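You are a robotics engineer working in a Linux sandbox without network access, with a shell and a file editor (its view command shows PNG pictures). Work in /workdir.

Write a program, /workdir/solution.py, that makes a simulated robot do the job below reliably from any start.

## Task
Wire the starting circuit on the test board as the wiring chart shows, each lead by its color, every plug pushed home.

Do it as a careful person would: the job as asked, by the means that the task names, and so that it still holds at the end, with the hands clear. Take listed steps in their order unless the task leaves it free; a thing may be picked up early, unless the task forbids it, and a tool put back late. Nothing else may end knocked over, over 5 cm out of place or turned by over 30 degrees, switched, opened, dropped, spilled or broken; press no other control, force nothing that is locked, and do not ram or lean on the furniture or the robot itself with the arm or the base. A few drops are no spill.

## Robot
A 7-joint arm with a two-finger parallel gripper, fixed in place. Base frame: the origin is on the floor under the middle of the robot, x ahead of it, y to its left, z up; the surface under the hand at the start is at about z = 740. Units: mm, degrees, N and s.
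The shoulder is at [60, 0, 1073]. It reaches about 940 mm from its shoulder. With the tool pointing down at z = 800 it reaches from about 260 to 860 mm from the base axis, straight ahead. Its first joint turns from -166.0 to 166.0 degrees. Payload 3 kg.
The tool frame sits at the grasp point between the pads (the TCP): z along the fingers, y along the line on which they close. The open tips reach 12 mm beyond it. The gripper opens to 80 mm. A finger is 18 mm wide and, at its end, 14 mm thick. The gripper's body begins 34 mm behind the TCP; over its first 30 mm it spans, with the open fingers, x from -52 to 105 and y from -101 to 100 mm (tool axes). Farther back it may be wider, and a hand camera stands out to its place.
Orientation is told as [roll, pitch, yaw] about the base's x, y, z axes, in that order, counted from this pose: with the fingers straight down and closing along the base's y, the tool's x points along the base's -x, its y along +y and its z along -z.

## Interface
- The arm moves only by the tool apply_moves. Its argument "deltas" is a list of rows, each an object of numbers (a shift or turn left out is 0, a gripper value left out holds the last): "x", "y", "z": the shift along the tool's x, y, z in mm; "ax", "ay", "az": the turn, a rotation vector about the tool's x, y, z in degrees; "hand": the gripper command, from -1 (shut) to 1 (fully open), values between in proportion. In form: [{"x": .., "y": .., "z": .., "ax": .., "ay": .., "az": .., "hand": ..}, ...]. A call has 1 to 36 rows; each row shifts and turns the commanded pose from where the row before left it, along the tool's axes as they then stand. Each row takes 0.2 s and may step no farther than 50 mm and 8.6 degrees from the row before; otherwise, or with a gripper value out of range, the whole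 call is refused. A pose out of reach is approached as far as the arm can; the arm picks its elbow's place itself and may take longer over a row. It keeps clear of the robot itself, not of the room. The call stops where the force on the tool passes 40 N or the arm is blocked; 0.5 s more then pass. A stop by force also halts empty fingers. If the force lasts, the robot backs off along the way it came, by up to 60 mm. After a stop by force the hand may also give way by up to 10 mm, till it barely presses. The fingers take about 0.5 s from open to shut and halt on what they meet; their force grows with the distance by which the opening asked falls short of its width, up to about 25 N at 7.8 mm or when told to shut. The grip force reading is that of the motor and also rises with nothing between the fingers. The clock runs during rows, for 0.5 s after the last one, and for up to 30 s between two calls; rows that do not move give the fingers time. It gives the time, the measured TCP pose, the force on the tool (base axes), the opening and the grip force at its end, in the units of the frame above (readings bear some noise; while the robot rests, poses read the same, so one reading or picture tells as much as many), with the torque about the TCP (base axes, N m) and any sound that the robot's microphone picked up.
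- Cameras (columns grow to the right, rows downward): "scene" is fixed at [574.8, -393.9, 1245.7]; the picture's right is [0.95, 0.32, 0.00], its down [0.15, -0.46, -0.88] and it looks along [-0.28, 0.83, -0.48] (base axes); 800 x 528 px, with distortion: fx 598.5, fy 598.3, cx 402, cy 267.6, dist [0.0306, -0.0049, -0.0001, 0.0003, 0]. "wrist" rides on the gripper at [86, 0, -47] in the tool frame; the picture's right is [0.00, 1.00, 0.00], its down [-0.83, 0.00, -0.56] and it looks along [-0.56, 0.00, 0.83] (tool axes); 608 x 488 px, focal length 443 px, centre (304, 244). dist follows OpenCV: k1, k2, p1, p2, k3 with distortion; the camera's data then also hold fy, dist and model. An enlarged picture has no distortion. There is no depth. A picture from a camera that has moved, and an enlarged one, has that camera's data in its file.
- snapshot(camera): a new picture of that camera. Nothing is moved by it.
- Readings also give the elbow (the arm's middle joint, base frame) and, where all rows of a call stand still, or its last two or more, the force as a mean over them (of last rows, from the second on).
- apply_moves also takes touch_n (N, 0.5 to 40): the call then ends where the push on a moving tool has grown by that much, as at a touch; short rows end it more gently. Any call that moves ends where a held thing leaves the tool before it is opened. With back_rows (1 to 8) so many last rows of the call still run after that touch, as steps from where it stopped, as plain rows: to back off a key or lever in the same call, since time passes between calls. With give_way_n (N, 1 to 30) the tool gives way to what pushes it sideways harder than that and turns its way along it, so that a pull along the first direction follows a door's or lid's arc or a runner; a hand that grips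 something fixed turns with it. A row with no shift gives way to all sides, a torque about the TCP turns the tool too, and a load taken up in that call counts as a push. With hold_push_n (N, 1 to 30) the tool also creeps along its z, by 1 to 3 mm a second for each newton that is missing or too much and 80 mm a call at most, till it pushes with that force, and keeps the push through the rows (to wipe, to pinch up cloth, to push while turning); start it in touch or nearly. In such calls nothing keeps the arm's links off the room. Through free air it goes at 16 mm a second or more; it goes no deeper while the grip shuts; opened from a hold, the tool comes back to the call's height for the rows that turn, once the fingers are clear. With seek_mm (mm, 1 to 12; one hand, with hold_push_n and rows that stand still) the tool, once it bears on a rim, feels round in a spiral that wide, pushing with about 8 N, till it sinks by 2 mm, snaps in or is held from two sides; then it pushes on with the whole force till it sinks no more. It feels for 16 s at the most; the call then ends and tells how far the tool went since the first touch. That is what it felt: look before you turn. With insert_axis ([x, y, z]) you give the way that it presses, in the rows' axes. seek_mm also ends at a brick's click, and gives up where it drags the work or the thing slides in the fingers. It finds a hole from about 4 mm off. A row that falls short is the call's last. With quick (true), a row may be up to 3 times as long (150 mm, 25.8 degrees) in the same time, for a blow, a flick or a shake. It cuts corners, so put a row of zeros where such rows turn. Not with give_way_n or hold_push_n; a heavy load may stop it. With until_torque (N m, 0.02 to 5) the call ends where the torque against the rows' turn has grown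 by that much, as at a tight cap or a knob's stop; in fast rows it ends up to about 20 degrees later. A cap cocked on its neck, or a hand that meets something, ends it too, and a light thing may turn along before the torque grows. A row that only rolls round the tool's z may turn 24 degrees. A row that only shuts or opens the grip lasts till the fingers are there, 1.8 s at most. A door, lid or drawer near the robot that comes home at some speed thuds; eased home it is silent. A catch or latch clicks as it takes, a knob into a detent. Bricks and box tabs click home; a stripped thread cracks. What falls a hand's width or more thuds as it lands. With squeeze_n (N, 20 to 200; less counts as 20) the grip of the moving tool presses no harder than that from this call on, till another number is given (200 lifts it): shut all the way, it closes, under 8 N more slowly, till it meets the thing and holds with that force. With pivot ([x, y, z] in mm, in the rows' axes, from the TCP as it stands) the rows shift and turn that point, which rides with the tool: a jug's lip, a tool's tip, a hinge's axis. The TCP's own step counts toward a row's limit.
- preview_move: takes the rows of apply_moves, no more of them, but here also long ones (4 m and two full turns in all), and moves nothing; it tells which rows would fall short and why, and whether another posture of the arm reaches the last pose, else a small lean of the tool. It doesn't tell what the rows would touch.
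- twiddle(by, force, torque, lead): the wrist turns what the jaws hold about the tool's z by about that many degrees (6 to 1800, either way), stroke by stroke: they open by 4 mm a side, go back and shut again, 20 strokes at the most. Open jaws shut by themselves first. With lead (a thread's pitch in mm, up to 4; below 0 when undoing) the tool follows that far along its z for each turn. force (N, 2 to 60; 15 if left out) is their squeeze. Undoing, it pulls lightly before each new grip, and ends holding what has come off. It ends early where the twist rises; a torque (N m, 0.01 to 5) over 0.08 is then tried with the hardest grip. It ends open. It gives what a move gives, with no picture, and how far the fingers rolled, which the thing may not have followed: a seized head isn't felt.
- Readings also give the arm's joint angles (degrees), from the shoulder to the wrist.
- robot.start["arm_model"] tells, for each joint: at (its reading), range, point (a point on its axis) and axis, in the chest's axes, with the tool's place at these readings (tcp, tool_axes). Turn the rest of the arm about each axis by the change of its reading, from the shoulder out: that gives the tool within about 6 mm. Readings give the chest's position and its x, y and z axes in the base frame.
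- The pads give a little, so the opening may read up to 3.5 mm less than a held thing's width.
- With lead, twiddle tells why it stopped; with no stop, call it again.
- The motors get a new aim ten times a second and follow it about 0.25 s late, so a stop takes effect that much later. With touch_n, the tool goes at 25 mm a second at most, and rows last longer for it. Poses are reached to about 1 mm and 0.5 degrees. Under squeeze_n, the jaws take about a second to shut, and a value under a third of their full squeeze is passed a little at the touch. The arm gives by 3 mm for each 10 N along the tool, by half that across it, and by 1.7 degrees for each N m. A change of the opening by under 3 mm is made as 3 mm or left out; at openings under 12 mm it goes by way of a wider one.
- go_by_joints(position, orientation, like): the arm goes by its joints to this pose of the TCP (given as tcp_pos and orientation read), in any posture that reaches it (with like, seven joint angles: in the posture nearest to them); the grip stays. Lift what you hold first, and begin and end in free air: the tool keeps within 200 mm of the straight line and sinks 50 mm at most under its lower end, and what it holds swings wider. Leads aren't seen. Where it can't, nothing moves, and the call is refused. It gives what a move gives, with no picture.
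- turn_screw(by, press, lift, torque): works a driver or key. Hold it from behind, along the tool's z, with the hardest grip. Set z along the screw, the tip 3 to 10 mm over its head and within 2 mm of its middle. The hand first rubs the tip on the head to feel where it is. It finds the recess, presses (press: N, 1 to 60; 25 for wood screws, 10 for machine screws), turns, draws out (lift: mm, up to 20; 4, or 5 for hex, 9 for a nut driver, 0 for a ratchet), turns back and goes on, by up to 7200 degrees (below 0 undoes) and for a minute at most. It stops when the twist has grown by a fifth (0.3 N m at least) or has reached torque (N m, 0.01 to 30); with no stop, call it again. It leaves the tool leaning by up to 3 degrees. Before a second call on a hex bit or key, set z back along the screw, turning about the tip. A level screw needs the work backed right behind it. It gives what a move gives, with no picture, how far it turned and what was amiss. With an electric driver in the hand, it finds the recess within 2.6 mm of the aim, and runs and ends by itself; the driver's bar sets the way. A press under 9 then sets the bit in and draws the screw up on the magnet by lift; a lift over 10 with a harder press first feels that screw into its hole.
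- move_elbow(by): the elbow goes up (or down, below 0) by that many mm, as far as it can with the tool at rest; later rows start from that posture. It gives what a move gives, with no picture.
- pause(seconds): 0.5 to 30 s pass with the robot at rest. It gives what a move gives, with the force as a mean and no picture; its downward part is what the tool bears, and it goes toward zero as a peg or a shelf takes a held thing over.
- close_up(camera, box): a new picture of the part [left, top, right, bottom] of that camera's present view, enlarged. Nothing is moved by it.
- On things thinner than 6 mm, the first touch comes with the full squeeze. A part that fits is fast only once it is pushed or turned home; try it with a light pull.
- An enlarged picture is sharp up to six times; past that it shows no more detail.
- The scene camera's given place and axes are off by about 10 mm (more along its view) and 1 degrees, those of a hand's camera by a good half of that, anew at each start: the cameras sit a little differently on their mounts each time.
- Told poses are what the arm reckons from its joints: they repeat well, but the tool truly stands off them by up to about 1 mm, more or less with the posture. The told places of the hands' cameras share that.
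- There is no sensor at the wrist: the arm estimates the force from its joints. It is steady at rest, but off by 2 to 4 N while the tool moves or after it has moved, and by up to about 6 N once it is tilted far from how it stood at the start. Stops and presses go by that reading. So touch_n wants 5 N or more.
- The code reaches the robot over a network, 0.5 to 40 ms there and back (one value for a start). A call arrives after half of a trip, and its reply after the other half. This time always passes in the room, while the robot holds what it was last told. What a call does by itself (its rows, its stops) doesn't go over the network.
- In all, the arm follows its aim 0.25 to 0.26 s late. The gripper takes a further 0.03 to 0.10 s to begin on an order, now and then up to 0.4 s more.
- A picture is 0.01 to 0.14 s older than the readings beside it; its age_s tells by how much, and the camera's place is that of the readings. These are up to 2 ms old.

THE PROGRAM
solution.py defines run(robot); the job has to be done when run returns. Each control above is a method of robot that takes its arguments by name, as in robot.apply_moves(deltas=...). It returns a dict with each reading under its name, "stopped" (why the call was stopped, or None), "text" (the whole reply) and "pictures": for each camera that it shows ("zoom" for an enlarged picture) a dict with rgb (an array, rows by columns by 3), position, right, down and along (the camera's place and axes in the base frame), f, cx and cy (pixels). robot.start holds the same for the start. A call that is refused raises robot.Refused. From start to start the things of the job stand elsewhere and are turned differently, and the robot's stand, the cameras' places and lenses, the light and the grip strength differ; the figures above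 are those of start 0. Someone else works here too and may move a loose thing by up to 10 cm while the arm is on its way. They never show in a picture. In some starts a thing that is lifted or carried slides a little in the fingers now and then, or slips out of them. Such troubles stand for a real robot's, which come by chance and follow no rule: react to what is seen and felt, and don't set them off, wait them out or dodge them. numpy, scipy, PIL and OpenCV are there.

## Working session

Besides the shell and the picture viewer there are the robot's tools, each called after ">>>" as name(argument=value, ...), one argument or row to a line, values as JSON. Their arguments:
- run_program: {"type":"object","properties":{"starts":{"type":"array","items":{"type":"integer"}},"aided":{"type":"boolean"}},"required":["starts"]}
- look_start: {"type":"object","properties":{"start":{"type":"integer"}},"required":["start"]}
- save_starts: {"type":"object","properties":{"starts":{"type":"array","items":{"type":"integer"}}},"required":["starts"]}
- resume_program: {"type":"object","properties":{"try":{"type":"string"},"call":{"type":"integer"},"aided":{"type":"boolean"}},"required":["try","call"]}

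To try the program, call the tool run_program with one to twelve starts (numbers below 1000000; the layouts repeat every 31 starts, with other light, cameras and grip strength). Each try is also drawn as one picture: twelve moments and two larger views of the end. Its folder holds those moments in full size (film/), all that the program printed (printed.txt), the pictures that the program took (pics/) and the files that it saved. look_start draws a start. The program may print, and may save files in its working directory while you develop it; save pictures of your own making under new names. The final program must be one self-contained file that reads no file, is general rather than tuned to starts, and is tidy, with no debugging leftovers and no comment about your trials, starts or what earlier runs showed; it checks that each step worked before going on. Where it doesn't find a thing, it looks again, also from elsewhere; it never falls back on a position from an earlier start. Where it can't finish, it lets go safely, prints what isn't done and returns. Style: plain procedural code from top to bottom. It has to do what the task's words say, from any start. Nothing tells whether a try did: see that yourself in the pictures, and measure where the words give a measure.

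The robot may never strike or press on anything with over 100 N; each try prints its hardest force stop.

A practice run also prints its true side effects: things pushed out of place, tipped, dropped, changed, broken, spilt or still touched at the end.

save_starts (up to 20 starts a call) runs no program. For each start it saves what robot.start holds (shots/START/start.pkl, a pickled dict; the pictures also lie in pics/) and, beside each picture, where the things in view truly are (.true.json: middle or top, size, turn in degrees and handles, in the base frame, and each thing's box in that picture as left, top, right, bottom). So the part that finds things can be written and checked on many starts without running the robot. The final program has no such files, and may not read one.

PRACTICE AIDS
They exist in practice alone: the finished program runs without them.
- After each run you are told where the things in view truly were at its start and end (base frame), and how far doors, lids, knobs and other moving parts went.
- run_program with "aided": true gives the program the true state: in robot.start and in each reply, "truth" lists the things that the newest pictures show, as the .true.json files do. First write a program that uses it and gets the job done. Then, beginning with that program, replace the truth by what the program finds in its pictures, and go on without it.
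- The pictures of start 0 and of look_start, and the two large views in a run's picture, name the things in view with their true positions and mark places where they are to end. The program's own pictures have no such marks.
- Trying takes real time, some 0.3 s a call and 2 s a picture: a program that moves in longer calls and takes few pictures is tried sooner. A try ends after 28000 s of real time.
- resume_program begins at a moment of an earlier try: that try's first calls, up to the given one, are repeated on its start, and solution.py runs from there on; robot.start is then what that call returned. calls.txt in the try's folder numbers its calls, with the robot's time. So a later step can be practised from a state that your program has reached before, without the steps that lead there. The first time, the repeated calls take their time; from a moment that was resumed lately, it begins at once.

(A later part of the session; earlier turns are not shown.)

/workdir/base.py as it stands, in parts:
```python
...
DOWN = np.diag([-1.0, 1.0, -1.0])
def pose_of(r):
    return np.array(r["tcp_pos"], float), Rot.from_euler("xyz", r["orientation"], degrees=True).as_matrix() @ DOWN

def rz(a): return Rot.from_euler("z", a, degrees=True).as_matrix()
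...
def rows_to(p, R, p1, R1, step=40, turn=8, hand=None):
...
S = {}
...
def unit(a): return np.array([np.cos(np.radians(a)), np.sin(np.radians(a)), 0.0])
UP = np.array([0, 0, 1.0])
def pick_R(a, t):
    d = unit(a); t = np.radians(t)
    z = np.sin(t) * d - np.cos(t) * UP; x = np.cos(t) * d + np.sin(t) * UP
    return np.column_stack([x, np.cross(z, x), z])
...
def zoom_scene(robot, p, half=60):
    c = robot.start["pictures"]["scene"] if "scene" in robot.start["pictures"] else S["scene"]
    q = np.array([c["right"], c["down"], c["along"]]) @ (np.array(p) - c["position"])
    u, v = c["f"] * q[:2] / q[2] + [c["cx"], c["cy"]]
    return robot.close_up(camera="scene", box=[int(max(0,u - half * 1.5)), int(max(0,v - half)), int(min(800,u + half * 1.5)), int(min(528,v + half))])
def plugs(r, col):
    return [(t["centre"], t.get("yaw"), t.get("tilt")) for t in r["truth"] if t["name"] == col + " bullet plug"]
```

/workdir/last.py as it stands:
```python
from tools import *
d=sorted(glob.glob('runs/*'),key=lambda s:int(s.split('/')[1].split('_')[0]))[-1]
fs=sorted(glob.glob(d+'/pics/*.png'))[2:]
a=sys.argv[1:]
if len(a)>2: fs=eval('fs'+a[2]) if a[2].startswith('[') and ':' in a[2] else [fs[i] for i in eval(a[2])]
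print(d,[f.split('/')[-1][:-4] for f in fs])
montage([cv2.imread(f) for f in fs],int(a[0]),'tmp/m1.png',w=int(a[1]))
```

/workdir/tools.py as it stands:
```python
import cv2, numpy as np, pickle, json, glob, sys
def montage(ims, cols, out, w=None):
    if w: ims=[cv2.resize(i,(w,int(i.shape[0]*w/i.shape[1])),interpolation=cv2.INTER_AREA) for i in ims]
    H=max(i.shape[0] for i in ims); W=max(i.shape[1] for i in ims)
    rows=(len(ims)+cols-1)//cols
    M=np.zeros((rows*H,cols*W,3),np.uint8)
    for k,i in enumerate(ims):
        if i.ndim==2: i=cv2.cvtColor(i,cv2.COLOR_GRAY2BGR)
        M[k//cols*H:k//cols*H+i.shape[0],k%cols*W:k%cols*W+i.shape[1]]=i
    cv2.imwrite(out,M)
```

View /workdir/tmp/m1.png

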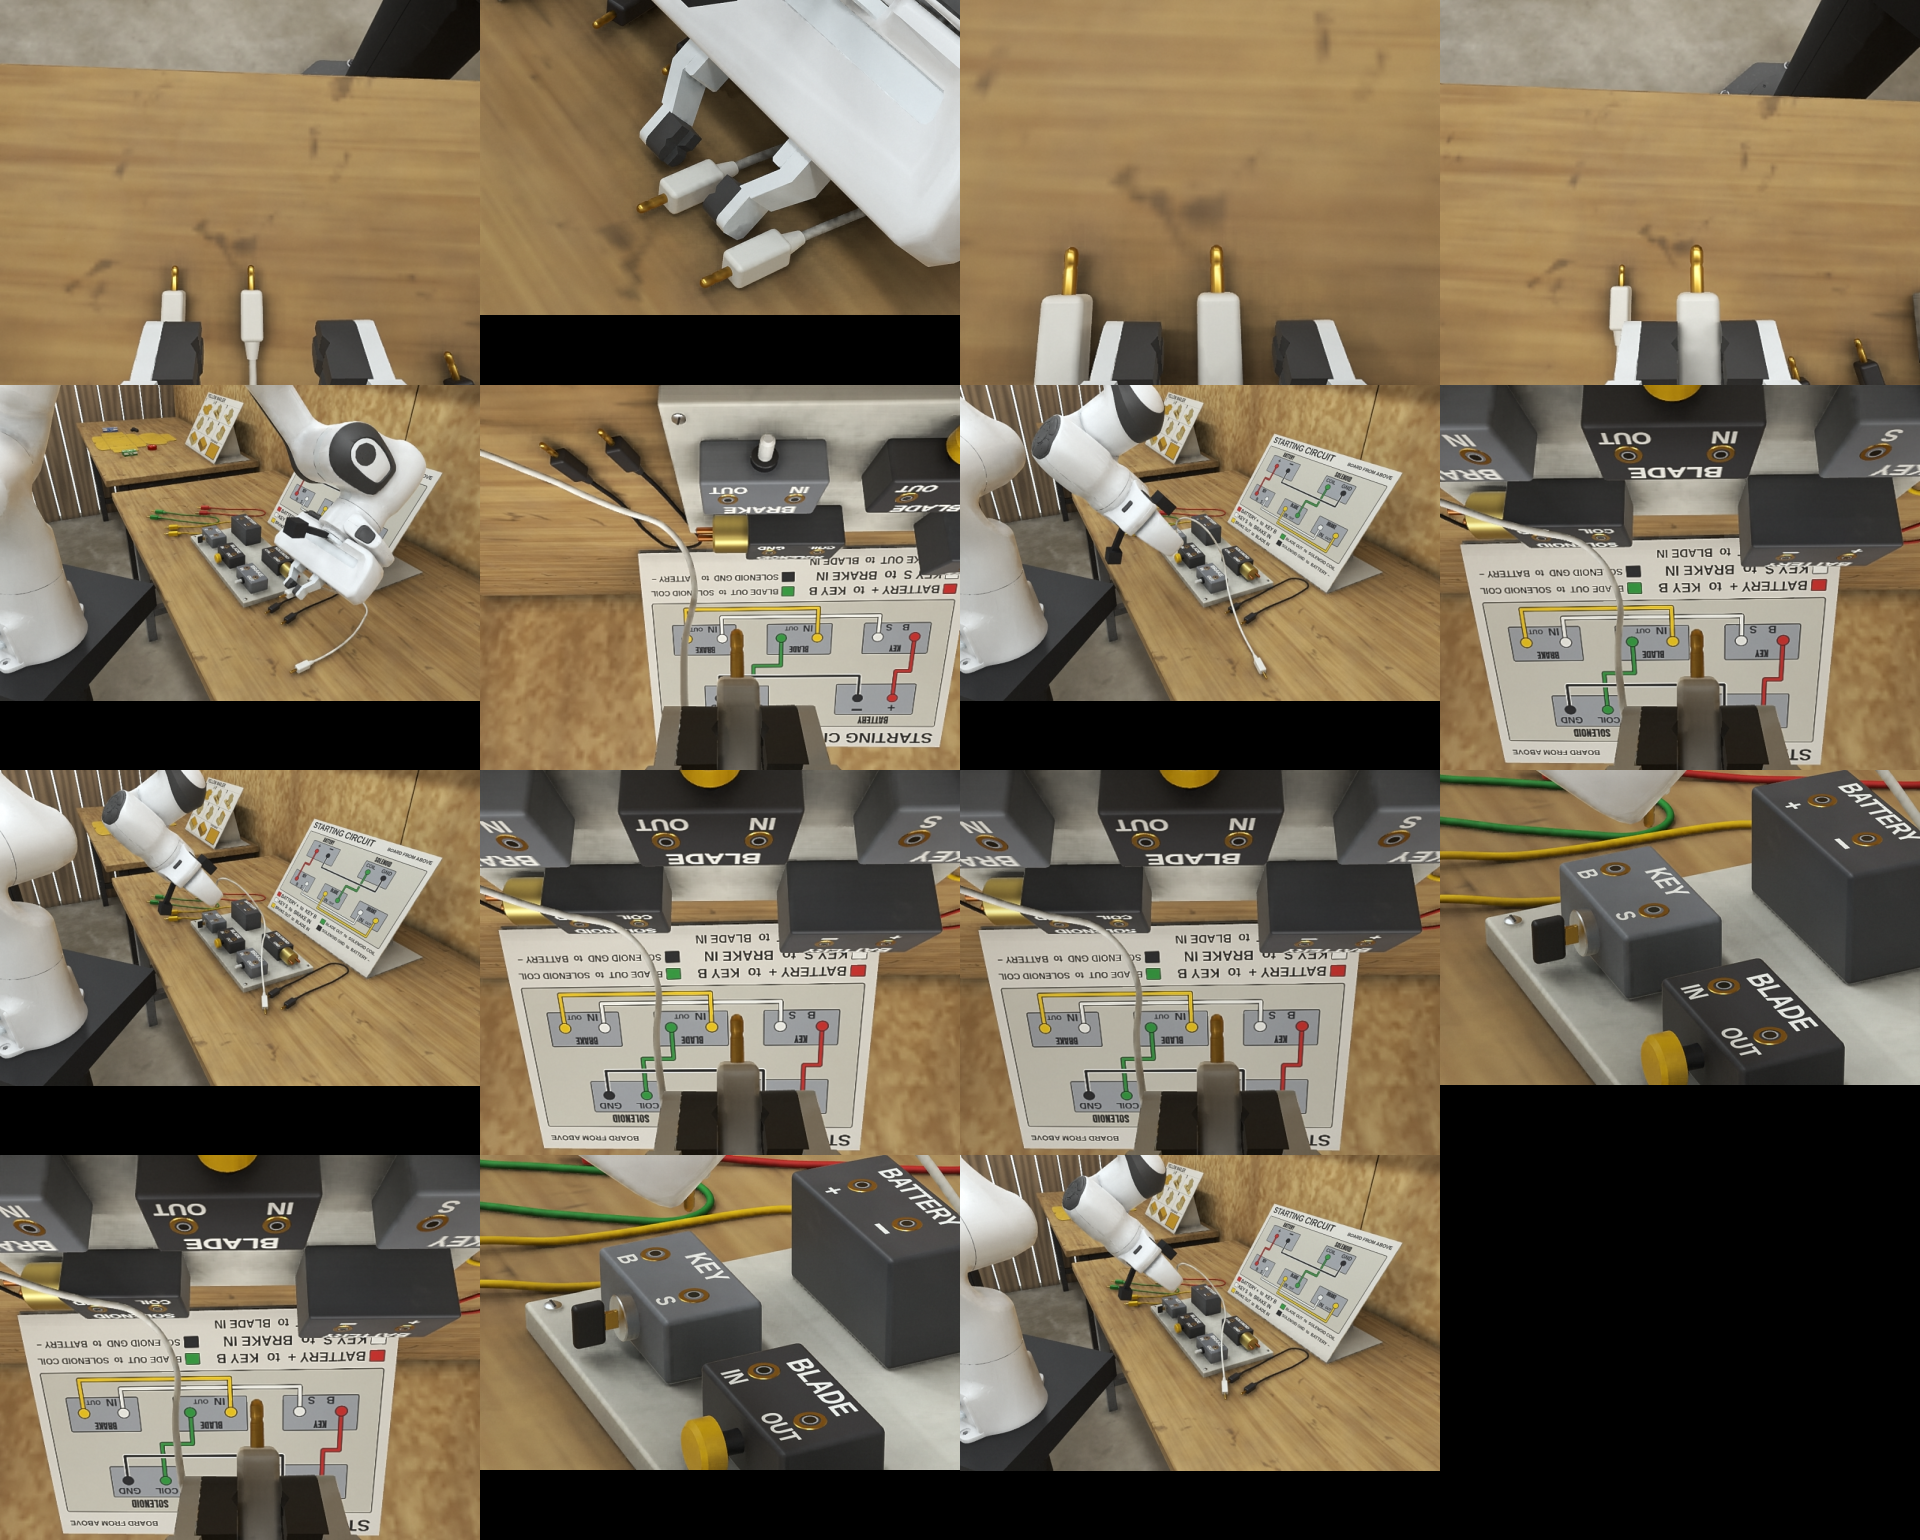

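```bash
cd /workdir
cat > kin0.py <<'E'
from tools import *
exec(open('base.py').read())
s=pickle.load(open('shots/0/start.pkl','rb'));m=s['arm_model']
at=np.array(m['at']);pt=np.array(m['point'])+s['chest position'];ax=np.array(m['axis']);rng=np.array(m['range'])
T0=np.array(m['tcp'])+s['chest position'];R0=np.array(m['tool_axes']).T
print(m)
def fk(q):
    R=np.eye(3);t=np.zeros(3);P=[];A=[]
    for i in range(7):
        P.append(R@pt[i]+t);A.append(R@ax[i])
        Ri=cv2.Rodrigues(ax[i]*np.radians(q[i]-at[i]))[0]
        t=R@(pt[i]-Ri@pt[i])+t;R=R@Ri
    return R@T0+t,R@R0,np.array(P),np.array(A)
if __name__=='__main__':
    for q in ([0,0,0,0,0,0,0],[32.7, 43.3, -11.3, 108.1, -12.1, 73.8, -18.5],[-12.3, -27.0, 86.9, 154.2, 163.4, 8.7, -124.7]):
        p,R,P,A=fk(q);print(p,Rot.from_matrix(R@DOWN).as_euler('xyz',degrees=True))
    print(np.round(fk([0]*7)[2]),np.round(fk([0]*7)[3],2),fk([0]*7)[1].round(2))
    for i in range(31):
        t=json.load(open(f'shots/{i}/pics/000_scene.true.json'))['things']+json.load(open(f'shots/{i}/pics/000_wrist.true.json'))['things']
        P={tuple(x['centre']):x for x in t if 'plug' in x['name']}
        ch=[x for x in t if 'chart' in x['name']]
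        out=f'{i} n={len(P)} r={[int(np.hypot(*p[:2])) for p in P]} tilt={[x["tilt"] for x in P.values() if x["tilt"]<88]}'
        if ch:
            o=rz(-ch[0]['yaw'])@(-np.array(ch[0]['centre']));out+=f' base in chart frame {o[:2].round()}'
        print(out)
E
python3 kin0.py
```

```text
{'at': [48.31, -12.26, 0.0, 128.5, 0.0, 63.77, 48.32], 'range': [[-164.0, 164.0], [-99.0, 99.0], [-164.0, 164.0], [6.0, 174.0], [-164.0, 164.0], [-33.0, 179.0], [-209.0, 119.0]], 'point': [[60.0, 0.0, 0.0], [60.0, 0.0, 0.0], [15.4, -50.1, 308.8], [69.0, 10.1, 326.3], [322.3, 294.5, 230.5], [322.3, 294.5, 230.5], [380.9, 360.2, 123.5]], 'axis': [[0.0, 0.0, 1.0], [-0.7467, 0.6651, 0.0], [-0.1412, -0.1585, 0.9772], [-0.7467, 0.6651, 0.0], [0.5966, 0.6698, -0.4421], [-0.7467, 0.6651, 0.0], [-0.0002, -0.0002, -1.0]], 'slides': [False, False, False, False, False, False, False], 'tcp': [380.8, 360.2, 23.5], 'tool_axes': [[-1.0, 0.0002, 0.0002], [0.0002, 1.0, -0.0002], [-0.0002, -0.0002, -1.0]]}
[-2.78572572e+01 -2.22271061e-02  1.98004582e+03] [-1.79999064e+02 -1.34793814e-02  1.79997323e+02]
[507.11081611 115.09500168 754.75011496] [ 0.32680489 48.11147359 48.09726752]
[264.38627814 333.29816377 899.32499192] [ -0.10094759 -42.05837225  44.95585831]
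[[  60.    0. 1073.]
 [  60.    0. 1073.]
 [  60.   -0. 1389.]
 [ 143.   -0. 1389.]
 [  60.    0. 1773.]
 [  60.    0. 1773.]
 [ -28.   -0. 1880.]] [[ 0.  0.  1.]
 [ 0.  1.  0.]
 [ 0.  0.  1.]
 [ 0.  1.  0.]
 [ 0.  0.  1.]
 [ 0.  1. -0.]
 [ 0.  0.  1.]] [[ 1.  0.  0.]
 [-0.  1.  0.]
 [-0. -0.  1.]]
0 n=10 r=[667, 627, 509, 537, 492, 457, 578, 534, 495, 522] tilt=[] base in chart frame [ -19. -781.]
1 n=10 r=[351, 324, 574, 592, 354, 335, 667, 663, 350, 357] tilt=[] base in chart frame [ 178. -743.]
2 n=10 r=[411, 381, 547, 579, 520, 513, 545, 519, 585, 608] tilt=[]
3 n=10 r=[569, 540, 446, 460, 548, 518, 713, 673, 402, 436] tilt=[]
4 n=10 r=[548, 551, 683, 705, 422, 423, 469, 453, 618, 636] tilt=[] base in chart frame [  60. -810.]
5 n=10 r=[354, 318, 477, 504, 465, 427, 617, 577, 375, 395] tilt=[] base in chart frame [ 162. -726.]
6 n=10 r=[532, 490, 489, 501, 515, 497, 583, 563, 315, 314] tilt=[] base in chart frame [  93. -727.]
7 n=10 r=[319, 291, 609, 644, 463, 436, 477, 444, 573, 598] tilt=[] base in chart frame [  50. -725.]
8 n=10 r=[591, 554, 615, 634, 446, 443, 573, 530, 418, 417] tilt=[]
9 n=10 r=[546, 516, 665, 704, 502, 469, 691, 679, 670, 703] tilt=[]
10 n=10 r=[644, 615, 506, 529, 524, 491, 635, 591, 378, 359] tilt=[]
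11 n=10 r=[617, 592, 572, 588, 437, 402, 661, 620, 378, 386] tilt=[] base in chart frame [ -39. -844.]
12 n=10 r=[572, 528, 540, 549, 382, 339, 486, 452, 311, 331] tilt=[] base in chart frame [ 188. -726.]
13 n=10 r=[530, 493, 662, 682, 490, 459, 714, 699, 486, 477] tilt=[]
14 n=10 r=[654, 624, 519, 535, 527, 488, 704, 663, 503, 526] tilt=[]
15 n=10 r=[529, 488, 570, 570, 521, 480, 615, 615, 366, 366] tilt=[] base in chart frame [-105. -749.]
16 n=10 r=[524, 505, 635, 645, 435, 436, 594, 579, 409, 428] tilt=[] base in chart frame [  41. -793.]
17 n=10 r=[380, 351, 525, 552, 524, 498, 433, 417, 398, 438] tilt=[] base in chart frame [ -59. -776.]
18 n=10 r=[559, 544, 604, 631, 383, 382, 548, 509, 501, 545] tilt=[]
19 n=10 r=[563, 556, 644, 668, 560, 535, 629, 624, 440, 464] tilt=[] base in chart frame [  -4. -780.]
20 n=10 r=[623, 580, 639, 642, 571, 565, 737, 697, 374, 389] tilt=[]
21 n=10 r=[560, 531, 606, 624, 366, 375, 480, 466, 391, 432] tilt=[]
22 n=10 r=[425, 406, 647, 650, 538, 525, 559, 533, 471, 503] tilt=[] base in chart frame [-189. -808.]
23 n=10 r=[487, 448, 730, 764, 495, 491, 516, 498, 487, 501] tilt=[] base in chart frame [-128. -805.]
24 n=10 r=[505, 477, 535, 569, 411, 394, 616, 576, 420, 429] tilt=[]
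25 n=10 r=[496, 475, 401, 426, 359, 338, 425, 395, 594, 628] tilt=[] base in chart frame [  63. -803.]
26 n=10 r=[388, 370, 475, 513, 350, 358, 532, 527, 470, 486] tilt=[] base in chart frame [ -44. -758.]
27 n=10 r=[562, 534, 513, 555, 496, 482, 653, 612, 433, 432] tilt=[] base in chart frame [ 147. -786.]
28 n=10 r=[414, 407, 680, 708, 543, 528, 590, 592, 455, 454] tilt=[]
29 n=10 r=[610, 608, 651, 676, 503, 472, 523, 507, 666, 672] tilt=[]
30 n=10 r=[562, 523, 517, 545, 418, 397, 545, 508, 388, 422] tilt=[] base in chart frame [ -83. -743.]
```

```bash
cd /workdir; cat > kin1.py <<'E'
from kin0 import *
mid=rng.mean(1);half=(rng[:,1]-rng[:,0])/2
def ik(q,p1,R1,n=12):
    q=np.array(q,float)
    for i in range(n):
        p,R,P,A=fk(q)
        e=np.r_[(p1-p)/300,Rot.from_matrix(R1@R.T).as_rotvec()]
        J=np.vstack([np.cross(A,p-P).T/300,A.T])
        Ji=J.T@np.linalg.inv(J@J.T+1e-3*np.eye(6))
        g=-((q-mid)/half)**5*0.1
        d=Ji@e+(np.eye(7)-Ji@J)@g
        q=np.clip(q+np.degrees(d*min(1,.3/np.abs(d).max())),rng[:,0],rng[:,1])
    p,R,P,A=fk(q)
    return q,np.linalg.norm(p-p1)
for name,t,z in (('put',-40,805),('pick',50,755)):
  for r in (330,410,470,530,620,700):
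    print(name,r,end=': ')
    for psi in (-110,-90,-60,-30,0,30,60,90,120,150,180,200):
        q=np.array([0,0,0,130,0,50,-psi*1.])
        for s_ in np.linspace(0,1,8):
            q,e=ik(q,np.array([r,0,z+100*(1-s_)]),pick_R(180+psi,t*s_),8)
        mg=np.min(np.minimum(q-rng[:,0],rng[:,1]-q))
        print(f'{psi}:'+('X' if e>1 else f'm{mg:.0f}/{q[4]:.0f}/{q[5]:.0f}'),end=' ')
    print()
E
python3 kin1.py | tail -12
```

```text
put 330: -110:m13/44/47 -90:m5/32/26 -60:X -30:X 0:X 30:X 60:m1/71/-4 90:m9/68/48 120:m16/42/53 150:m21/21/56 180:m23/3/57 200:m21/-8/55 
put 410: -110:m0/-49/55 -90:m0/-67/50 -60:m0/-98/44 -30:m1/-142/74 0:X 30:m12/134/37 60:m15/97/41 90:m22/65/49 120:m29/40/56 150:m35/19/61 180:m29/-0/63 200:m23/-12/62 
put 470: -110:m1/11/43 -90:m0/-43/36 -60:m0/-92/36 -30:m0/-130/37 0:X 30:m23/132/29 60:m24/93/37 90:m31/61/48 120:m40/36/58 150:m42/15/66 180:m32/-4/69 200:m25/-16/69 
put 530: -110:m12/24/50 -90:m8/-1/30 -60:X -30:m0/-126/31 0:X 30:m34/129/21 60:m34/85/32 90:m41/54/47 120:m51/31/60 150:m46/12/71 180:m34/-7/76 200:m27/-20/76 
put 620: -110:m12/21/57 -90:m14/3/37 -60:m18/-21/9 -30:m11/-19/-22 0:X 30:m9/37/-24 60:m47/65/23 90:m57/43/47 120:m59/25/66 150:m51/8/80 180:m36/-11/88 200:m27/-26/88 
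put 700: -110:m11/21/66 -90:m18/6/45 -60:m27/-13/15 -30:m20/-14/-13 0:m7/0/-26 30:m20/27/-13 60:m55/46/22 90:m54/34/51 120:m46/21/75 150:m36/6/94 180:m30/-13/105 200:m22/-29/103 
pick 330: -110:m12/95/63 -90:m18/76/63 -60:m25/50/62 -30:m30/24/61 0:m32/-0/61 30:m30/-24/61 60:m26/-50/62 90:m18/-78/67 120:m6/-59/-4 150:X 180:X 200:X 
pick 410: -110:m23/90/52 -90:m28/69/55 -60:m38/42/62 -30:m45/20/67 0:m48/0/70 30:m45/-20/67 60:m38/-42/62 90:m29/-69/56 120:m20/-102/52 150:m13/-140/53 180:X 200:X 
pick 470: -110:m31/85/46 -90:m37/62/52 -60:m48/37/63 -30:m57/17/73 0:m59/0/77 30:m57/-17/73 60:m48/-36/63 90:m37/-62/51 120:m29/-97/41 150:m24/-139/43 180:X 200:X 
pick 530: -110:m40/79/42 -90:m47/56/51 -60:m59/32/67 -30:m54/15/79 0:m52/0/84 30:m54/-15/79 60:m58/-31/66 90:m46/-53/49 120:m38/-86/28 150:X 180:X 200:X 
pick 620: -110:m55/70/40 -90:m55/49/53 -60:m48/28/74 -30:m40/14/91 0:m36/0/99 30:m40/-13/91 60:m47/-26/73 90:m53/-42/49 120:m46/-58/15 150:m2/-3/-31 180:X 200:X 
pick 700: -110:m50/63/42 -90:m46/44/58 -60:m34/26/84 -30:X 0:X 30:X 60:m34/-23/84 90:m43/-35/54 120:m41/-44/18 150:m10/-8/-23 180:X 200:X 
```

```bash
cd /workdir
cat >> base.py <<'E'

def mv(robot, p1, R1, step=40, turn=8, hand=None, quiet=False, **kw):
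    if "cmd" not in S: S["cmd"] = pose_of(S["r"])
    p, R = S["cmd"]; p1 = np.array(p1, float)
    rows = rows_to(p, R, p1, R1, step, turn, hand)
    for i in range(0, len(rows), 36):
        S["r"] = r = robot.apply_moves(deltas=rows[i:i + 36], **kw)
        if r["stopped"]: break
    q, Q = pose_of(r)
    S["cmd"] = (q, Q) if r["stopped"] else (p1, R1)
    if not quiet: print("mv n=%d t=%.1f" % (len(rows), r["t"]), "err", np.round(q - p1, 1), np.round(Rot.from_matrix(Q @ R1.T).as_rotvec(degrees=True), 1), (r["stopped"] or "")[:30], r["force"], r["grip_width"], np.round(r["joint angles"]))
    return r
def arc(robot, p1, a0, t0, a1, t1, n=4, **kw):
    p0 = S["cmd"][0]
    for i in range(1, n + 1):
        s = i / n
        mv(robot, p0 + s * (np.array(p1) - p0), pick_R(a0 + s * (a1 - a0), t0 + s * (t1 - t0)), quiet=i < n, **kw)
E
cat > exp.py <<'E'

def run(robot):
    S["r"] = robot.start
    P = np.array([560., -20, 740])
    for t in (0, 20, 40, 48, 52, 56, 60, 65):
        R = pick_R(180, t)
        mv(robot, P + 45 * UP, R, hand=-0.4, quiet=True)
        mv(robot, P, R, step=2, touch_n=6, quiet=True)
        r = robot.pause(seconds=1)
        print(t, r["tcp_pos"], r["orientation"], r["force"], r["moment"])
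        S["r"] = r
        mv(robot, P + 45 * UP, R, quiet=True)
    mv(robot, P + 145 * UP, pick_R(180, 0))
    arc(robot, P + 100 * UP, 180, 0, 300, 0)
    for t in (-25, -30, -35, -40, -45, -50):
        R = pick_R(300, t)
        mv(robot, P + 60 * UP, R, hand=-0.4, quiet=True)
        mv(robot, P, R, step=2, touch_n=6, quiet=True)
        r = robot.pause(seconds=1)
        print(t, r["tcp_pos"], r["orientation"], r["force"], r["moment"])
        mv(robot, P + 60 * UP, R, quiet=True)
    for k in range(4):
        p = P + [30 * (k % 2), 25 * k, 100]
        mv(robot, p, R)
        r = robot.pause(seconds=1); print(np.array(r["tcp_pos"]) - p)
        S["cmd"] = (pose_of(r)[0], pose_of(r)[1])
        mv(robot, p, R)
    rows = rows_to(*S["cmd"], P + [-300, 0, 60], pick_R(180, -40))
    t0 = time.time(); r = robot.preview_move(deltas=rows); print(time.time() - t0, r)
    r = robot.preview_move(deltas=rows[:3]); print(r)
E
cat base.py exp.py > solution.py
```

```text
(no output)
```

>>> run_program(
  starts=[0],
)

```text
start 0: the program ran to its end; ended at 124 s after 75 calls; force stops 0; side effects: none; picture: runs/006_start0/film.png
truly, at the start (base frame, mm): red jumper lead middle [216.0, 677.0, 743.0]; red bullet plug middle [90.0, 661.0, 746.0], turned -73.0 degrees; red bullet plug middle [103.0, 619.0, 746.0], turned -73.0 degrees; white jumper lead middle [599.0, 184.0, 743.0]; white bullet plug middle [499.0, 105.0, 746.0], turned -42.0 degrees; white bullet plug middle [532.0, 76.0, 746.0], turned -42.0 degrees; yellow jumper lead middle [178.0, 534.0, 743.0]; yellow bullet plug middle [61.0, 489.0, 746.0], turned -63.0 degrees; yellow bullet plug middle [81.0, 450.0, 746.0], turned -63.0 degrees; green jumper lead middle [90.0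, 575.0, 743.0]; green bullet plug middle [-38.0, 577.0, 746.0], turned -81.0 degrees; green bullet plug middle [-31.0, 534.0, 746.0], turned -81.0 degrees; black jumper lead middle [534.0, 309.0, 743.0]; black bullet plug middle [447.0, 214.0, 746.0], turned -28.0 degrees; black bullet plug middle [486.0, 193.0, 746.0], turned -28.0 degrees; wiring chart middle [547.0, 558.0, 873.0], turned -43.0 degrees
truly, at the end (base frame, mm): red jumper lead middle [216.0, 677.0, 743.0]; red bullet plug middle [90.0, 661.0, 746.0], turned -73.0 degrees; red bullet plug middle [103.0, 619.0, 746.0], turned -73.0 degrees; white jumper lead middle [599.0, 184.0, 743.0]; white bullet plug middle [499.0, 105.0, 746.0], turned -42.0 degrees; white bullet plug middle [532.0, 76.0, 746.0], turned -42.0 degrees; yellow jumper lead middle [178.0, 534.0, 743.0]; yellow bullet plug middle [61.0, 489.0, 746.0], turned -63.0 degrees; yellow bullet plug middle [81.0, 450.0, 746.0], turned -63.0 degrees; green jumper lead middle [90.0, 575.0, 743.0]; green bullet plug middle [-38.0, 577.0, 746.0], turned -81.0 degrees; green bullet plug middle [-31.0, 534.0, 746.0], turned -81.0 degrees; black jumper lead middle [534.0, 309.0, 743.0]; black bullet plug middle [447.0, 214.0, 746.0], turned -28.0 degrees; black bullet plug middle [486.0, 193.0, 746.0], turned -28.0 degrees
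.09, -0.18, 0.27]
56 [559.8, -20.0, 757.6] [0.0, 55.8, 0.0] [0.7, 1.7, 1.0] [0.12, -0.03, 0.15]
60 [559.4, -20.0, 762.7] [-0.3, 60.1, -0.2] [0.2, 0.4, 0.9] [0.11, -0.17, 0.08]
65 [559.1, -20.0, 767.9] [0.3, 64.8, 0.3] [1.4, 1.6, 2.5] [0.01, -0.29, 0.22]
mv n=9 t=59.8 err [ 0.4  0.  -0.2] [ 0.   0.4 -0.1]  [0.6, 0.7, -0.9] 23.5 [ 15.  10. -17. 137.   6.  34.  -6.]
mv n=4 t=65.1 err [ 1.1 -0.4 -0.2] [0.  0.4 0. ]  [1.0, 0.7, 0.1] 23.5 [  -4.   16.    2.  137.   -1.   27. -121.]
-25 [560.1, -19.8, 755.0] [0.5, -25.1, 119.6] [1.6, -0.4, 1.1] [-0.01, 0.13, -0.02]
-30 [559.9, -19.7, 754.9] [-0.1, -30.1, 120.2] [0.3, 1.3, 1.4] [-0.14, 0.08, -0.03]
-35 [560.2, -19.5, 755.1] [-0.3, -34.7, 120.2] [1.5, 1.2, 1.8] [-0.23, 0.16, 0.19]
-40 [559.7, -20.7, 763.6] [0.2, -40.0, 119.9] [1.6, 1.3, 0.7] [0.02, 0.04, 0.05]
-45 [560.6, -20.1, 772.3] [0.0, -44.8, 120.0] [1.5, -0.1, 2.3] [-0.21, 0.13, 0.03]
-50 [559.5, -20.2, 781.8] [-0.4, -50.1, 120.2] [1.1, 0.7, 1.8] [-0.21, -0.02, 0.06]
mv n=1 t=112.5 err [-0.1  0.7  0.5] [-0.   0.3 -0.1]  [2.6, 1.1, 0.5] 23.5 [ -29.   34.   16.  111.   26.   75. -149.]
[0.1 0.4 0.1]
mv n=1 t=114.7 err [ 0.3 -0.6 -0.1] [ 0.   0.3 -0.1]  [1.8, 0.7, 0.3] 23.5 [ -29.   34.   16.  111.   26.   75. -149.]
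mv n=1 t=115.5 err [-0.3 -0.6 -0.3] [0.2 0.1 0.1]  [1.0, 0.3, 0.5] 23.5 [ -27.   38.   17.  106.   27.   76. -146.]
[-0.3 -0.2  0. ]
mv n=1 t=117.8 err [ 0.5  0.  -0.2] [-0.1 -0.1  0. ]  [0.5, 0.4, 0.6] 23.5 [ -27.   38.   17.  106.   27.   75. -146.]
mv n=1 t=118.5 err [ 0.3 -0.3 -0.6] [-0.2 -0.3 -0.1]  [3.6, 0.7, 1.2] 23.5 [ -26.   33.   18.  114.   29.   71. -147.]
[ 0.5 -0.3 -0.6]
mv n=1 t=120.7 err [-0.5  0.3  0.2] [0.1 0.5 0.1]  [2.3, 0.5, 0.5] 23.5 [ -26.   33.   18.  114.   29.   72. -146.]
mv n=1 t=121.4 err [-0.6  0.4  0.5] [0.  0.6 0.2]  [0.6, 0.2, 0.2] 23.5 [ -24.   37.   19.  108.   29.   72. -143.]
[-0.2  0.3  0.8]
mv n=1 t=123.7 err [-0.1  0.4 -0.5] [ 0.2 -0.   0. ]  [0.8, 0.6, 0.5] 23.5 [ -24.   37.   20.  108.   29.   72. -143.]
0.16346049308776855 {'stopped': None, 'text': 'would fall short: row 13, 14, 15, 16 (row 13: joint 4 at its end (1 is at the shoulder); short by 14.0 mm and 5.0 degrees; no clear posture reaches the last pose from here)', 'would fall short': 'row 13, 14, 15, 16 (row 13: joint 4 at its end (1 is at the shoulder); short by 14.0 mm and 5.0 degrees; no clear posture reaches the last pose from here)', 'pictures': {}}
{'stopped': None, 'text': 'every row is in reach', 'every row is in reach': '', 'pictures': {}}
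```

```bash
cd /workdir; d=$(ls -d runs/* | tail -1); head -c 1800 $d/printed.txt
```

```text
0 [559.9, -20.5, 752.1] [-0.1, 0.0, 0.1] [-0.1, 1.0, 0.2] [-0.07, 0.03, 0.06]
20 [560.6, -20.1, 754.5] [0.1, 19.7, -0.2] [0.3, 0.2, 2.4] [-0.02, 0.07, -0.02]
40 [559.9, -20.3, 755.1] [0.0, 40.4, 0.4] [-1.0, 1.3, 1.2] [0.07, -0.26, 0.0]
48 [561.7, -19.3, 754.6] [0.1, 47.8, 0.0] [0.4, -0.1, 1.9] [0.1, -0.26, 0.06]
52 [559.2, -20.6, 754.4] [0.1, 51.9, 0.0] [0.6, 1.7, 2.2] [-0.09, -0.18, 0.27]
56 [559.8, -20.0, 757.6] [0.0, 55.8, 0.0] [0.7, 1.7, 1.0] [0.12, -0.03, 0.15]
60 [559.4, -20.0, 762.7] [-0.3, 60.1, -0.2] [0.2, 0.4, 0.9] [0.11, -0.17, 0.08]
65 [559.1, -20.0, 767.9] [0.3, 64.8, 0.3] [1.4, 1.6, 2.5] [0.01, -0.29, 0.22]
mv n=9 t=59.8 err [ 0.4  0.  -0.2] [ 0.   0.4 -0.1]  [0.6, 0.7, -0.9] 23.5 [ 15.  10. -17. 137.   6.  34.  -6.]
mv n=4 t=65.1 err [ 1.1 -0.4 -0.2] [0.  0.4 0. ]  [1.0, 0.7, 0.1] 23.5 [  -4.   16.    2.  137.   -1.   27. -121.]
-25 [560.1, -19.8, 755.0] [0.5, -25.1, 119.6] [1.6, -0.4, 1.1] [-0.01, 0.13, -0.02]
-30 [559.9, -19.7, 754.9] [-0.1, -30.1, 120.2] [0.3, 1.3, 1.4] [-0.14, 0.08, -0.03]
-35 [560.2, -19.5, 755.1] [-0.3, -34.7, 120.2] [1.5, 1.2, 1.8] [-0.23, 0.16, 0.19]
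-40 [559.7, -20.7, 763.6] [0.2, -40.0, 119.9] [1.6, 1.3, 0.7] [0.02, 0.04, 0.05]
-45 [560.6, -20.1, 772.3] [0.0, -44.8, 120.0] [1.5, -0.1, 2.3] [-0.21, 0.13, 0.03]
-50 [559.5, -20.2, 781.8] [-0.4, -50.1, 120.2] [1.1, 0.7, 1.8] [-0.21, -0.02, 0.06]
mv n=1 t=112.5 err [-0.1  0.7  0.5] [-0.   0.3 -0.1]  [2.6, 1.1, 0.5] 23.5 [ -29.   34.   16.  111.   26.   75. -149.]
[0.1 0.4 0.1]
mv n=1 t=114.7 err [ 0.3 -0.6 -0.1] [ 0.   0.3 -0.1]  [1.8, 0.7, 0.3] 23.5 [ -29.   34.   16.  111.   26.   75. -149.]
mv n=1 t=115.5 err [-0.3 -0.6 -0.3] [0.2 0.1 0.1]  [1.0, 0.3, 0.5] 23.5 [ -27.   38.   17.  106.   27.   76. -146.]
[-0.3 -0.2  0. ]
mv n=1 t=117.8 err [ 0.5  0.  -0.2] [-0.1 -0.1  0. ]  [0.5, 
```

```bash
cd /workdir
cat >> base.py <<'E'
def Bp(u, v, z): return np.array([332.8, 389.8, 740]) + rz(-45) @ np.array([u, v, z])
SOCK = dict(KB=(-133,-44.4,42), KS=(-91,-44.4,42), LI=(-21,-44.4,42), LO=(21,-44.4,42), BI=(91.5,-44.4,42), BO=(133.5,-44.4,42), P=(-116,45.6,64), M=(-74,45.6,64), C=(54.5,45.6,48), G=(96.5,45.6,48))
def t_pick(robot, c, a, t=49, back=13):
    c = np.array(c, float)
    R = pick_R(a, t)
    g = c - back * unit(a); g[2] = 755.5
    arc(robot, g + 120 * UP, S["a"], S["t"], a, t, hand=-0.3)
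    mv(robot, g + 10 * UP, R)
    mv(robot, g, R, step=5)
    S["r"] = robot.apply_moves(deltas=[{"hand": -1}]); print("grip", S["r"]["grip_width"])
    gp, gR = pose_of(S["r"])
    tip = gR.T @ (c + 20.5 * unit(a) - gp); print("tip in tool", tip)
    tip[1] = 0
    mv(robot, g + 60 * UP, R)
    S.update(a=a, t=t, tip=tip)
def t_put(robot, name, a):
    s = Bp(*SOCK[name]); tip = S["tip"]; t = S["t"] - 90
    R = pick_R(a, t)
    g = s - R @ tip
    p = S["cmd"][0].copy(); p[2] = 880
    mv(robot, p, S["cmd"][1])
    arc(robot, np.r_[g[:2], 890], S["a"], S["t"], a, t)
    robot.snapshot(camera="scene")
    mv(robot, g + 25 * UP, R)
    robot.snapshot(camera="wrist")
    mv(robot, g + 4 * UP, R)
    robot.snapshot(camera="wrist")
    for k in range(11):
        r = mv(robot, g + (2 - 2 * k) * UP, R, quiet=True)
        p = pose_of(r)[0]
        print("   cmd", 2 - 2 * k, np.round(p - g, 1), r["force"], r["moment"], r["grip_width"], [l for l in r["text"].split("\n") if "sound" in l or "click" in l or "hear" in l])
        if r["force"][2] > 28: break
    robot.snapshot(camera="wrist"); zoom_scene(robot, s, 60)
    mv(robot, p, R, hand=-0.45)
    mv(robot, p, R, hand=-0.45)
    mv(robot, p - 30 * R[:, 2], R)
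    robot.snapshot(camera="wrist")
    mv(robot, p - 150 * R[:, 2] + 60 * UP, R)
    S.update(a=a, t=t)
E
cat > exp.py <<'E'

def run(robot):
    S["r"] = robot.start; S.update(a=180, t=0, cmd=pose_of(robot.start))
    t_pick(robot, [499, 105, 746], 228)
    t_put(robot, "BI", 225 + 55)
    print(plugs(robot.snapshot(camera="scene"), "white"))
E
cat base.py exp.py > solution.py
```

```text
(no output)
```

>>> run_program(
  starts=[0],
  aided=true,
)

```text
start 0: the program ran to its end; ended at 29 s after 37 calls; force stops 0; side effects: none; picture: runs/007_start0/film.png
truly, at the start (base frame, mm): red jumper lead middle [216.0, 677.0, 743.0]; red bullet plug middle [90.0, 661.0, 746.0], turned -73.0 degrees; red bullet plug middle [103.0, 619.0, 746.0], turned -73.0 degrees; white jumper lead middle [599.0, 184.0, 743.0]; white bullet plug middle [499.0, 105.0, 746.0], turned -42.0 degrees; white bullet plug middle [532.0, 76.0, 746.0], turned -42.0 degrees; yellow jumper lead middle [178.0, 534.0, 743.0]; yellow bullet plug middle [61.0, 489.0, 746.0], turned -63.0 degrees; yellow bullet plug middle [81.0, 450.0, 746.0], turned -63.0 degrees; green jumper lead middle [90.0, 575.0, 743.0]; green bullet plug middle [-38.0, 577.0, 746.0], turned -81.0 degrees; green bullet plug middle [-31.0, 534.0, 746.0], turned -81.0 degrees; black jumper lead middle [534.0, 309.0, 743.0]; black bullet plug middle [447.0, 214.0, 746.0], turned -28.0 degrees; black bullet plug middle [486.0, 193.0, 746.0], turned -28.0 degrees; wiring chart middle [547.0, 558.0, 873.0], turned -43.0 degrees
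truly, at the end (base frame, mm): red jumper lead middle [216.0, 677.0, 743.0]; red bullet plug middle [90.0, 661.0, 746.0], turned -73.0 degrees; red bullet plug middle [103.0, 619.0, 746.0], turned -73.0 degrees; white jumper lead middle [444.0, 274.0, 800.0]; white bullet plug middle [366.0, 293.0, 790.0], turned 10.0 degrees; white bullet plug middle [523.0, 117.0, 746.0], turned 117.0 degrees; yellow jumper lead middle [178.0, 534.0, 743.0]; yellow bullet plug middle [61.0, 489.0, 746.0], turned -63.0 degrees; yellow bullet plug middle [81.0, 450.0, 746.0], turned -63.0 degrees; green jumper lead middle [90.0, 575.0, 743.0]; green bullet plug middle [-38.0, 577.0, 746.0], turned -81.0 degrees; green bullet plug middle [-31.0, 534.0, 746.0], turned -81.0 degrees; black jumper lead middle [534.0, 309.0, 743.0]; black bullet plug middle [447.0, 214.0, 746.0], turned -28.0 degrees; black bullet plug middle [486.0, 193.0, 746.0], turned -28.0 degrees; wiring chart middle [547.0, 558.0, 873.0], turned -43.0 degrees
mv n=3 t=4.5 err [-0.2 -0.6  0.7] [-0.1 -0.1 -0. ]  [-1.0, 1.9, 0.2] 27.7 [ 35.  29. -13. 111. -14.  86. -20.]
mv n=3 t=5.6 err [-0.5 -0.7 -0.2] [-0.2  0.1 -0.1]  [-0.2, 0.0, -0.2] 27.7 [ 34.  43. -13. 108. -12.  76. -19.]
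mv n=2 t=6.5 err [-0.7 -0.9 -0.3] [-0.1  0.1 -0.2]  [-1.1, 1.5, 0.7] 27.7 [ 34.  44. -13. 108. -12.  75. -19.]
grip 11.5
tip in tool [14.25498411 -0.05626277 30.50776548]
mv n=2 t=8.3 err [-0.5 -0.8 -0.3] [-0.1  0.1 -0.2]  [-0.2, 0.8, -1.6] 11.5 [ 35.  36. -13. 110. -13.  80. -20.]
mv n=2 t=9.2 err [-0.4 -0.9 -0.3] [-0.1  0.1 -0.2]  [-0.2, 1.4, -1.7] 11.5 [ 35.  29. -14. 111. -14.  86. -21.]
mv n=4 t=14.6 err [-0.2  0.5 -0.3] [-0.   0.1  0.1]  [1.7, 0.3, 0.7] 11.5 [  43.   -2.   -7.  154.   81.   37. -136.]
mv n=2 t=15.6 err [ 0.1 -0.3 -0.4] [ 0.  -0.1 -0.1]  [1.7, 1.1, 1.4] 11.5 [  42.    8.   -7.  151.   91.   37. -148.]
mv n=1 t=16.3 err [-0.2 -0.3  0.3] [ 0.  -0.1  0. ]  [1.4, 1.8, -0.3] 11.5 [  46.   12.  -10.  150.   94.   38. -152.]
   cmd 2 [-0.2 -0.6  2. ] [1.6, 0.8, 0.4] [-0.13, 0.14, -0.08] 11.5 []
   cmd 0 [-0.4 -0.2  0.3] [2.0, 0.9, 1.5] [0.0, 0.13, 0.08] 11.5 []
   cmd -2 [-0.7 -0.2 -1.1] [1.0, 1.8, 3.7] [0.08, 0.11, 0.06] 11.5 []
   cmd -4 [-0.6 -0.1 -2. ] [0.8, 0.7, 6.8] [0.02, 0.23, 0.06] 11.5 []
   cmd -6 [-0.6 -0.2 -5.4] [2.6, 3.2, 4.1] [-0.19, 0.16, 0.01] 11.5 []
   cmd -8 [-0.6 -0.1 -6.2] [1.4, 1.7, 9.2] [-0.12, 0.19, 0.02] 11.5 []
   cmd -10 [-0.5 -0.2 -6.9] [0.3, 1.6, 13.0] [-0.1, 0.15, 0.05] 11.5 []
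   cmd -12 [-0.5 -0.3 -7.7] [-1.1, 1.5, 16.4] [-0.1, 0.09, -0.03] 11.5 []
   cmd -14 [ -0.7  -0.2 -11.6] [0.0, 2.4, 10.0] [-0.18, 0.15, 0.08] 11.5 ['heard: snap']
   cmd -16 [ -0.7  -0.2 -12. ] [-0.7, 2.1, 14.2] [-0.2, 0.29, 0.19] 11.5 []
   cmd -18 [ -0.7  -0.3 -12. ] [-2.2, 1.7, 21.4] [-0.18, 0.33, 0.19] 11.5 []
mv n=1 t=25.4 err [ 0.   0.  -0.1] [-0.1 -0.2  0.2]  [0.2, 0.4, 0.1] 22.4 [  45.   15.  -10.  149.   97.   39. -155.]
mv n=1 t=26.1 err [0. 0. 0.] [-0.1 -0.2  0.2]  [0.1, 0.5, 0.0] 22.4 [  45.   15.  -10.  149.   97.   39. -155.]
mv n=1 t=27.0 err [ 0.4 -0.1 -0.1] [-0.1  0.1  0. ]  [2.1, 2.0, -0.4] 22.4 [  44.   10.  -11.  152.   91.   39. -151.]
mv n=5 t=28.5 err [-0.4 -1.1  1. ] [-0.1  0.1  0. ]  [1.8, 1.8, -1.2] 22.4 [  32.  -22.  -16.  160.   50.   48. -120.]
[([366.0, 293.0, 790.0], 10.0, 0), ([523.0, 117.0, 746.0], 117.0, 89)]
```

```bash
cd /workdir; python3 last.py 4 480
```

```text
runs/007_start0 ['016_scene', '018_wrist', '020_wrist', '033_wrist', '034_zoom', '039_wrist', '041_scene']
```

View /workdir/tmp/m1.png

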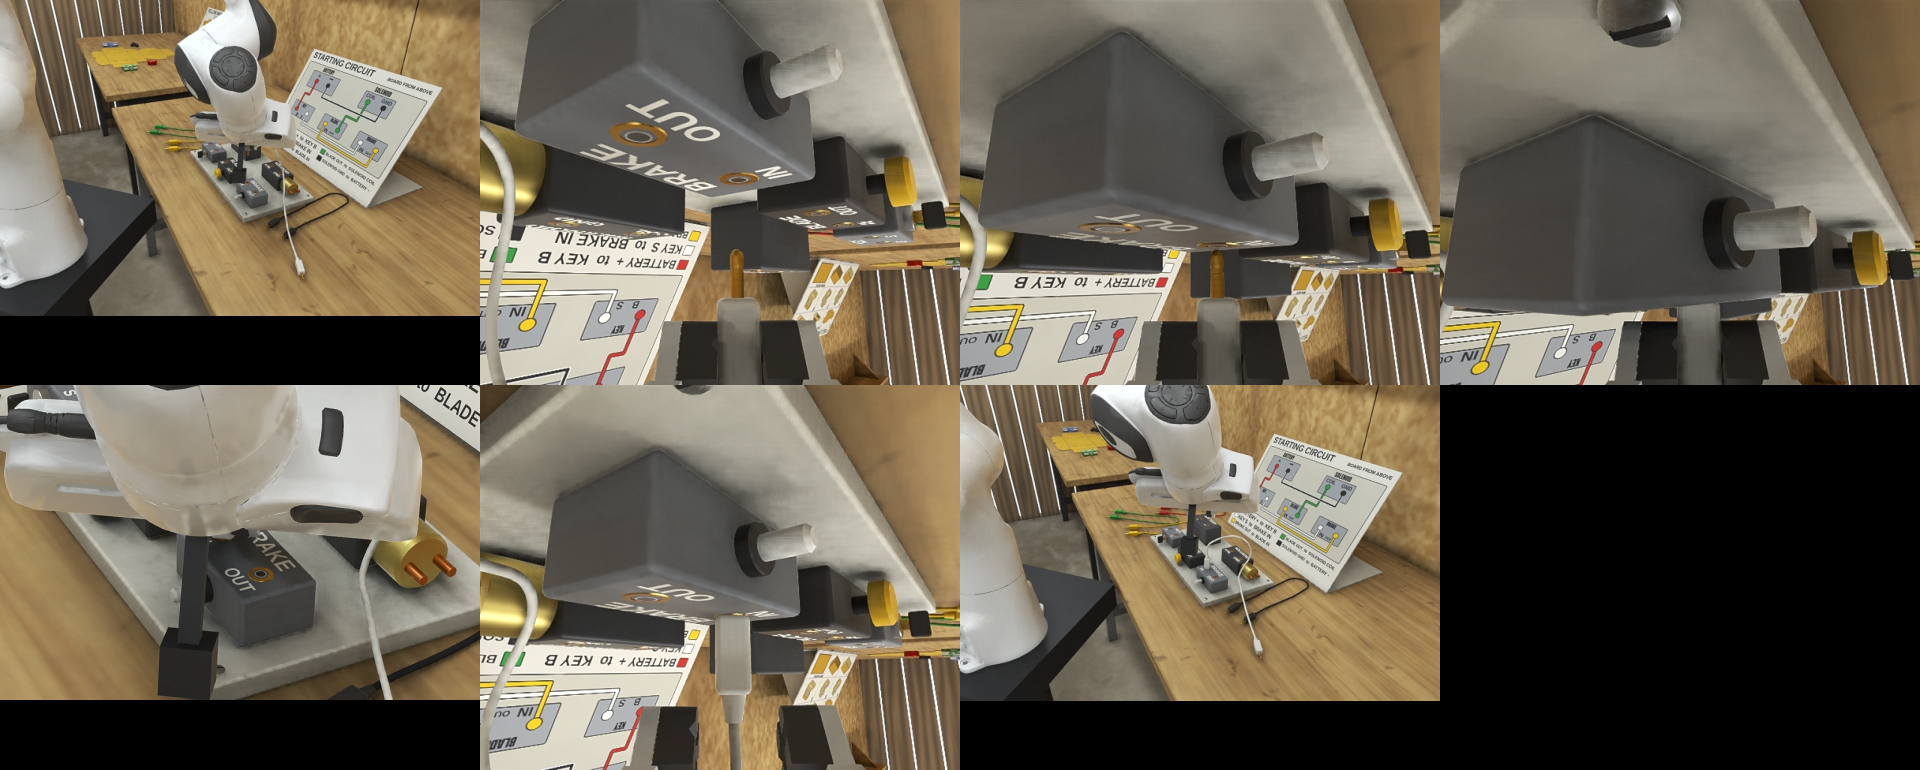

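```bash
cd /workdir
cat >> base.py <<'E'
def t_put(robot, name, a, pics=True):
    s = Bp(*SOCK[name]); tip = S["tip"]; t = S["t"] - 90
    R = pick_R(a, t)
    g = s - R @ tip
    p = S["cmd"][0].copy(); p[2] = 880
    mv(robot, p, S["cmd"][1], quiet=True)
    arc(robot, np.r_[g[:2], 890], S["a"], S["t"], a, t)
    zoom_scene(robot, Bp(0, 0, 60), 150)
    mv(robot, g + 25 * UP, R, quiet=True)
    robot.snapshot(camera="wrist")
    mv(robot, g + 4 * UP, R, quiet=True)
    r = mv(robot, g - 19 * UP, R, step=2)
    p = pose_of(r)[0]
    print("   put", name, np.round(p - g, 1), r["force"], r.get("heard"), list(r.keys())[-4:])
    zoom_scene(robot, Bp(0, 0, 60), 150)
    mv(robot, p, R, hand=-0.45, quiet=True)
    mv(robot, p, R, hand=-0.45, quiet=True)
    mv(robot, p - 30 * R[:, 2], R, quiet=True)
    mv(robot, p - 100 * R[:, 2] + 100 * UP, R, quiet=True)
    zoom_scene(robot, Bp(0, 0, 60), 150)
    S.update(a=a, t=t)
E
cat > exp.py <<'E'

def run(robot):
    S["r"] = robot.start; S.update(a=180, t=0, cmd=pose_of(robot.start))
    t_pick(robot, [499, 105, 746], 228)
    t_put(robot, "BI", 225 + 55)
    c, yaw, tilt = plugs(robot.snapshot(camera="scene"), "white")[1]; print(c, yaw, tilt)
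    t_pick(robot, c, 360 - 63)
    t_put(robot, "KS", 225 + 55)
    print(plugs(robot.snapshot(camera="scene"), "white"))
    t_pick(robot, [486, 193, 746], 242)
    t_put(robot, "G", 225 + 100)
    print(plugs(robot.snapshot(camera="scene"), "black"))
E
cat base.py exp.py > solution.py
```

```text
(no output)
```

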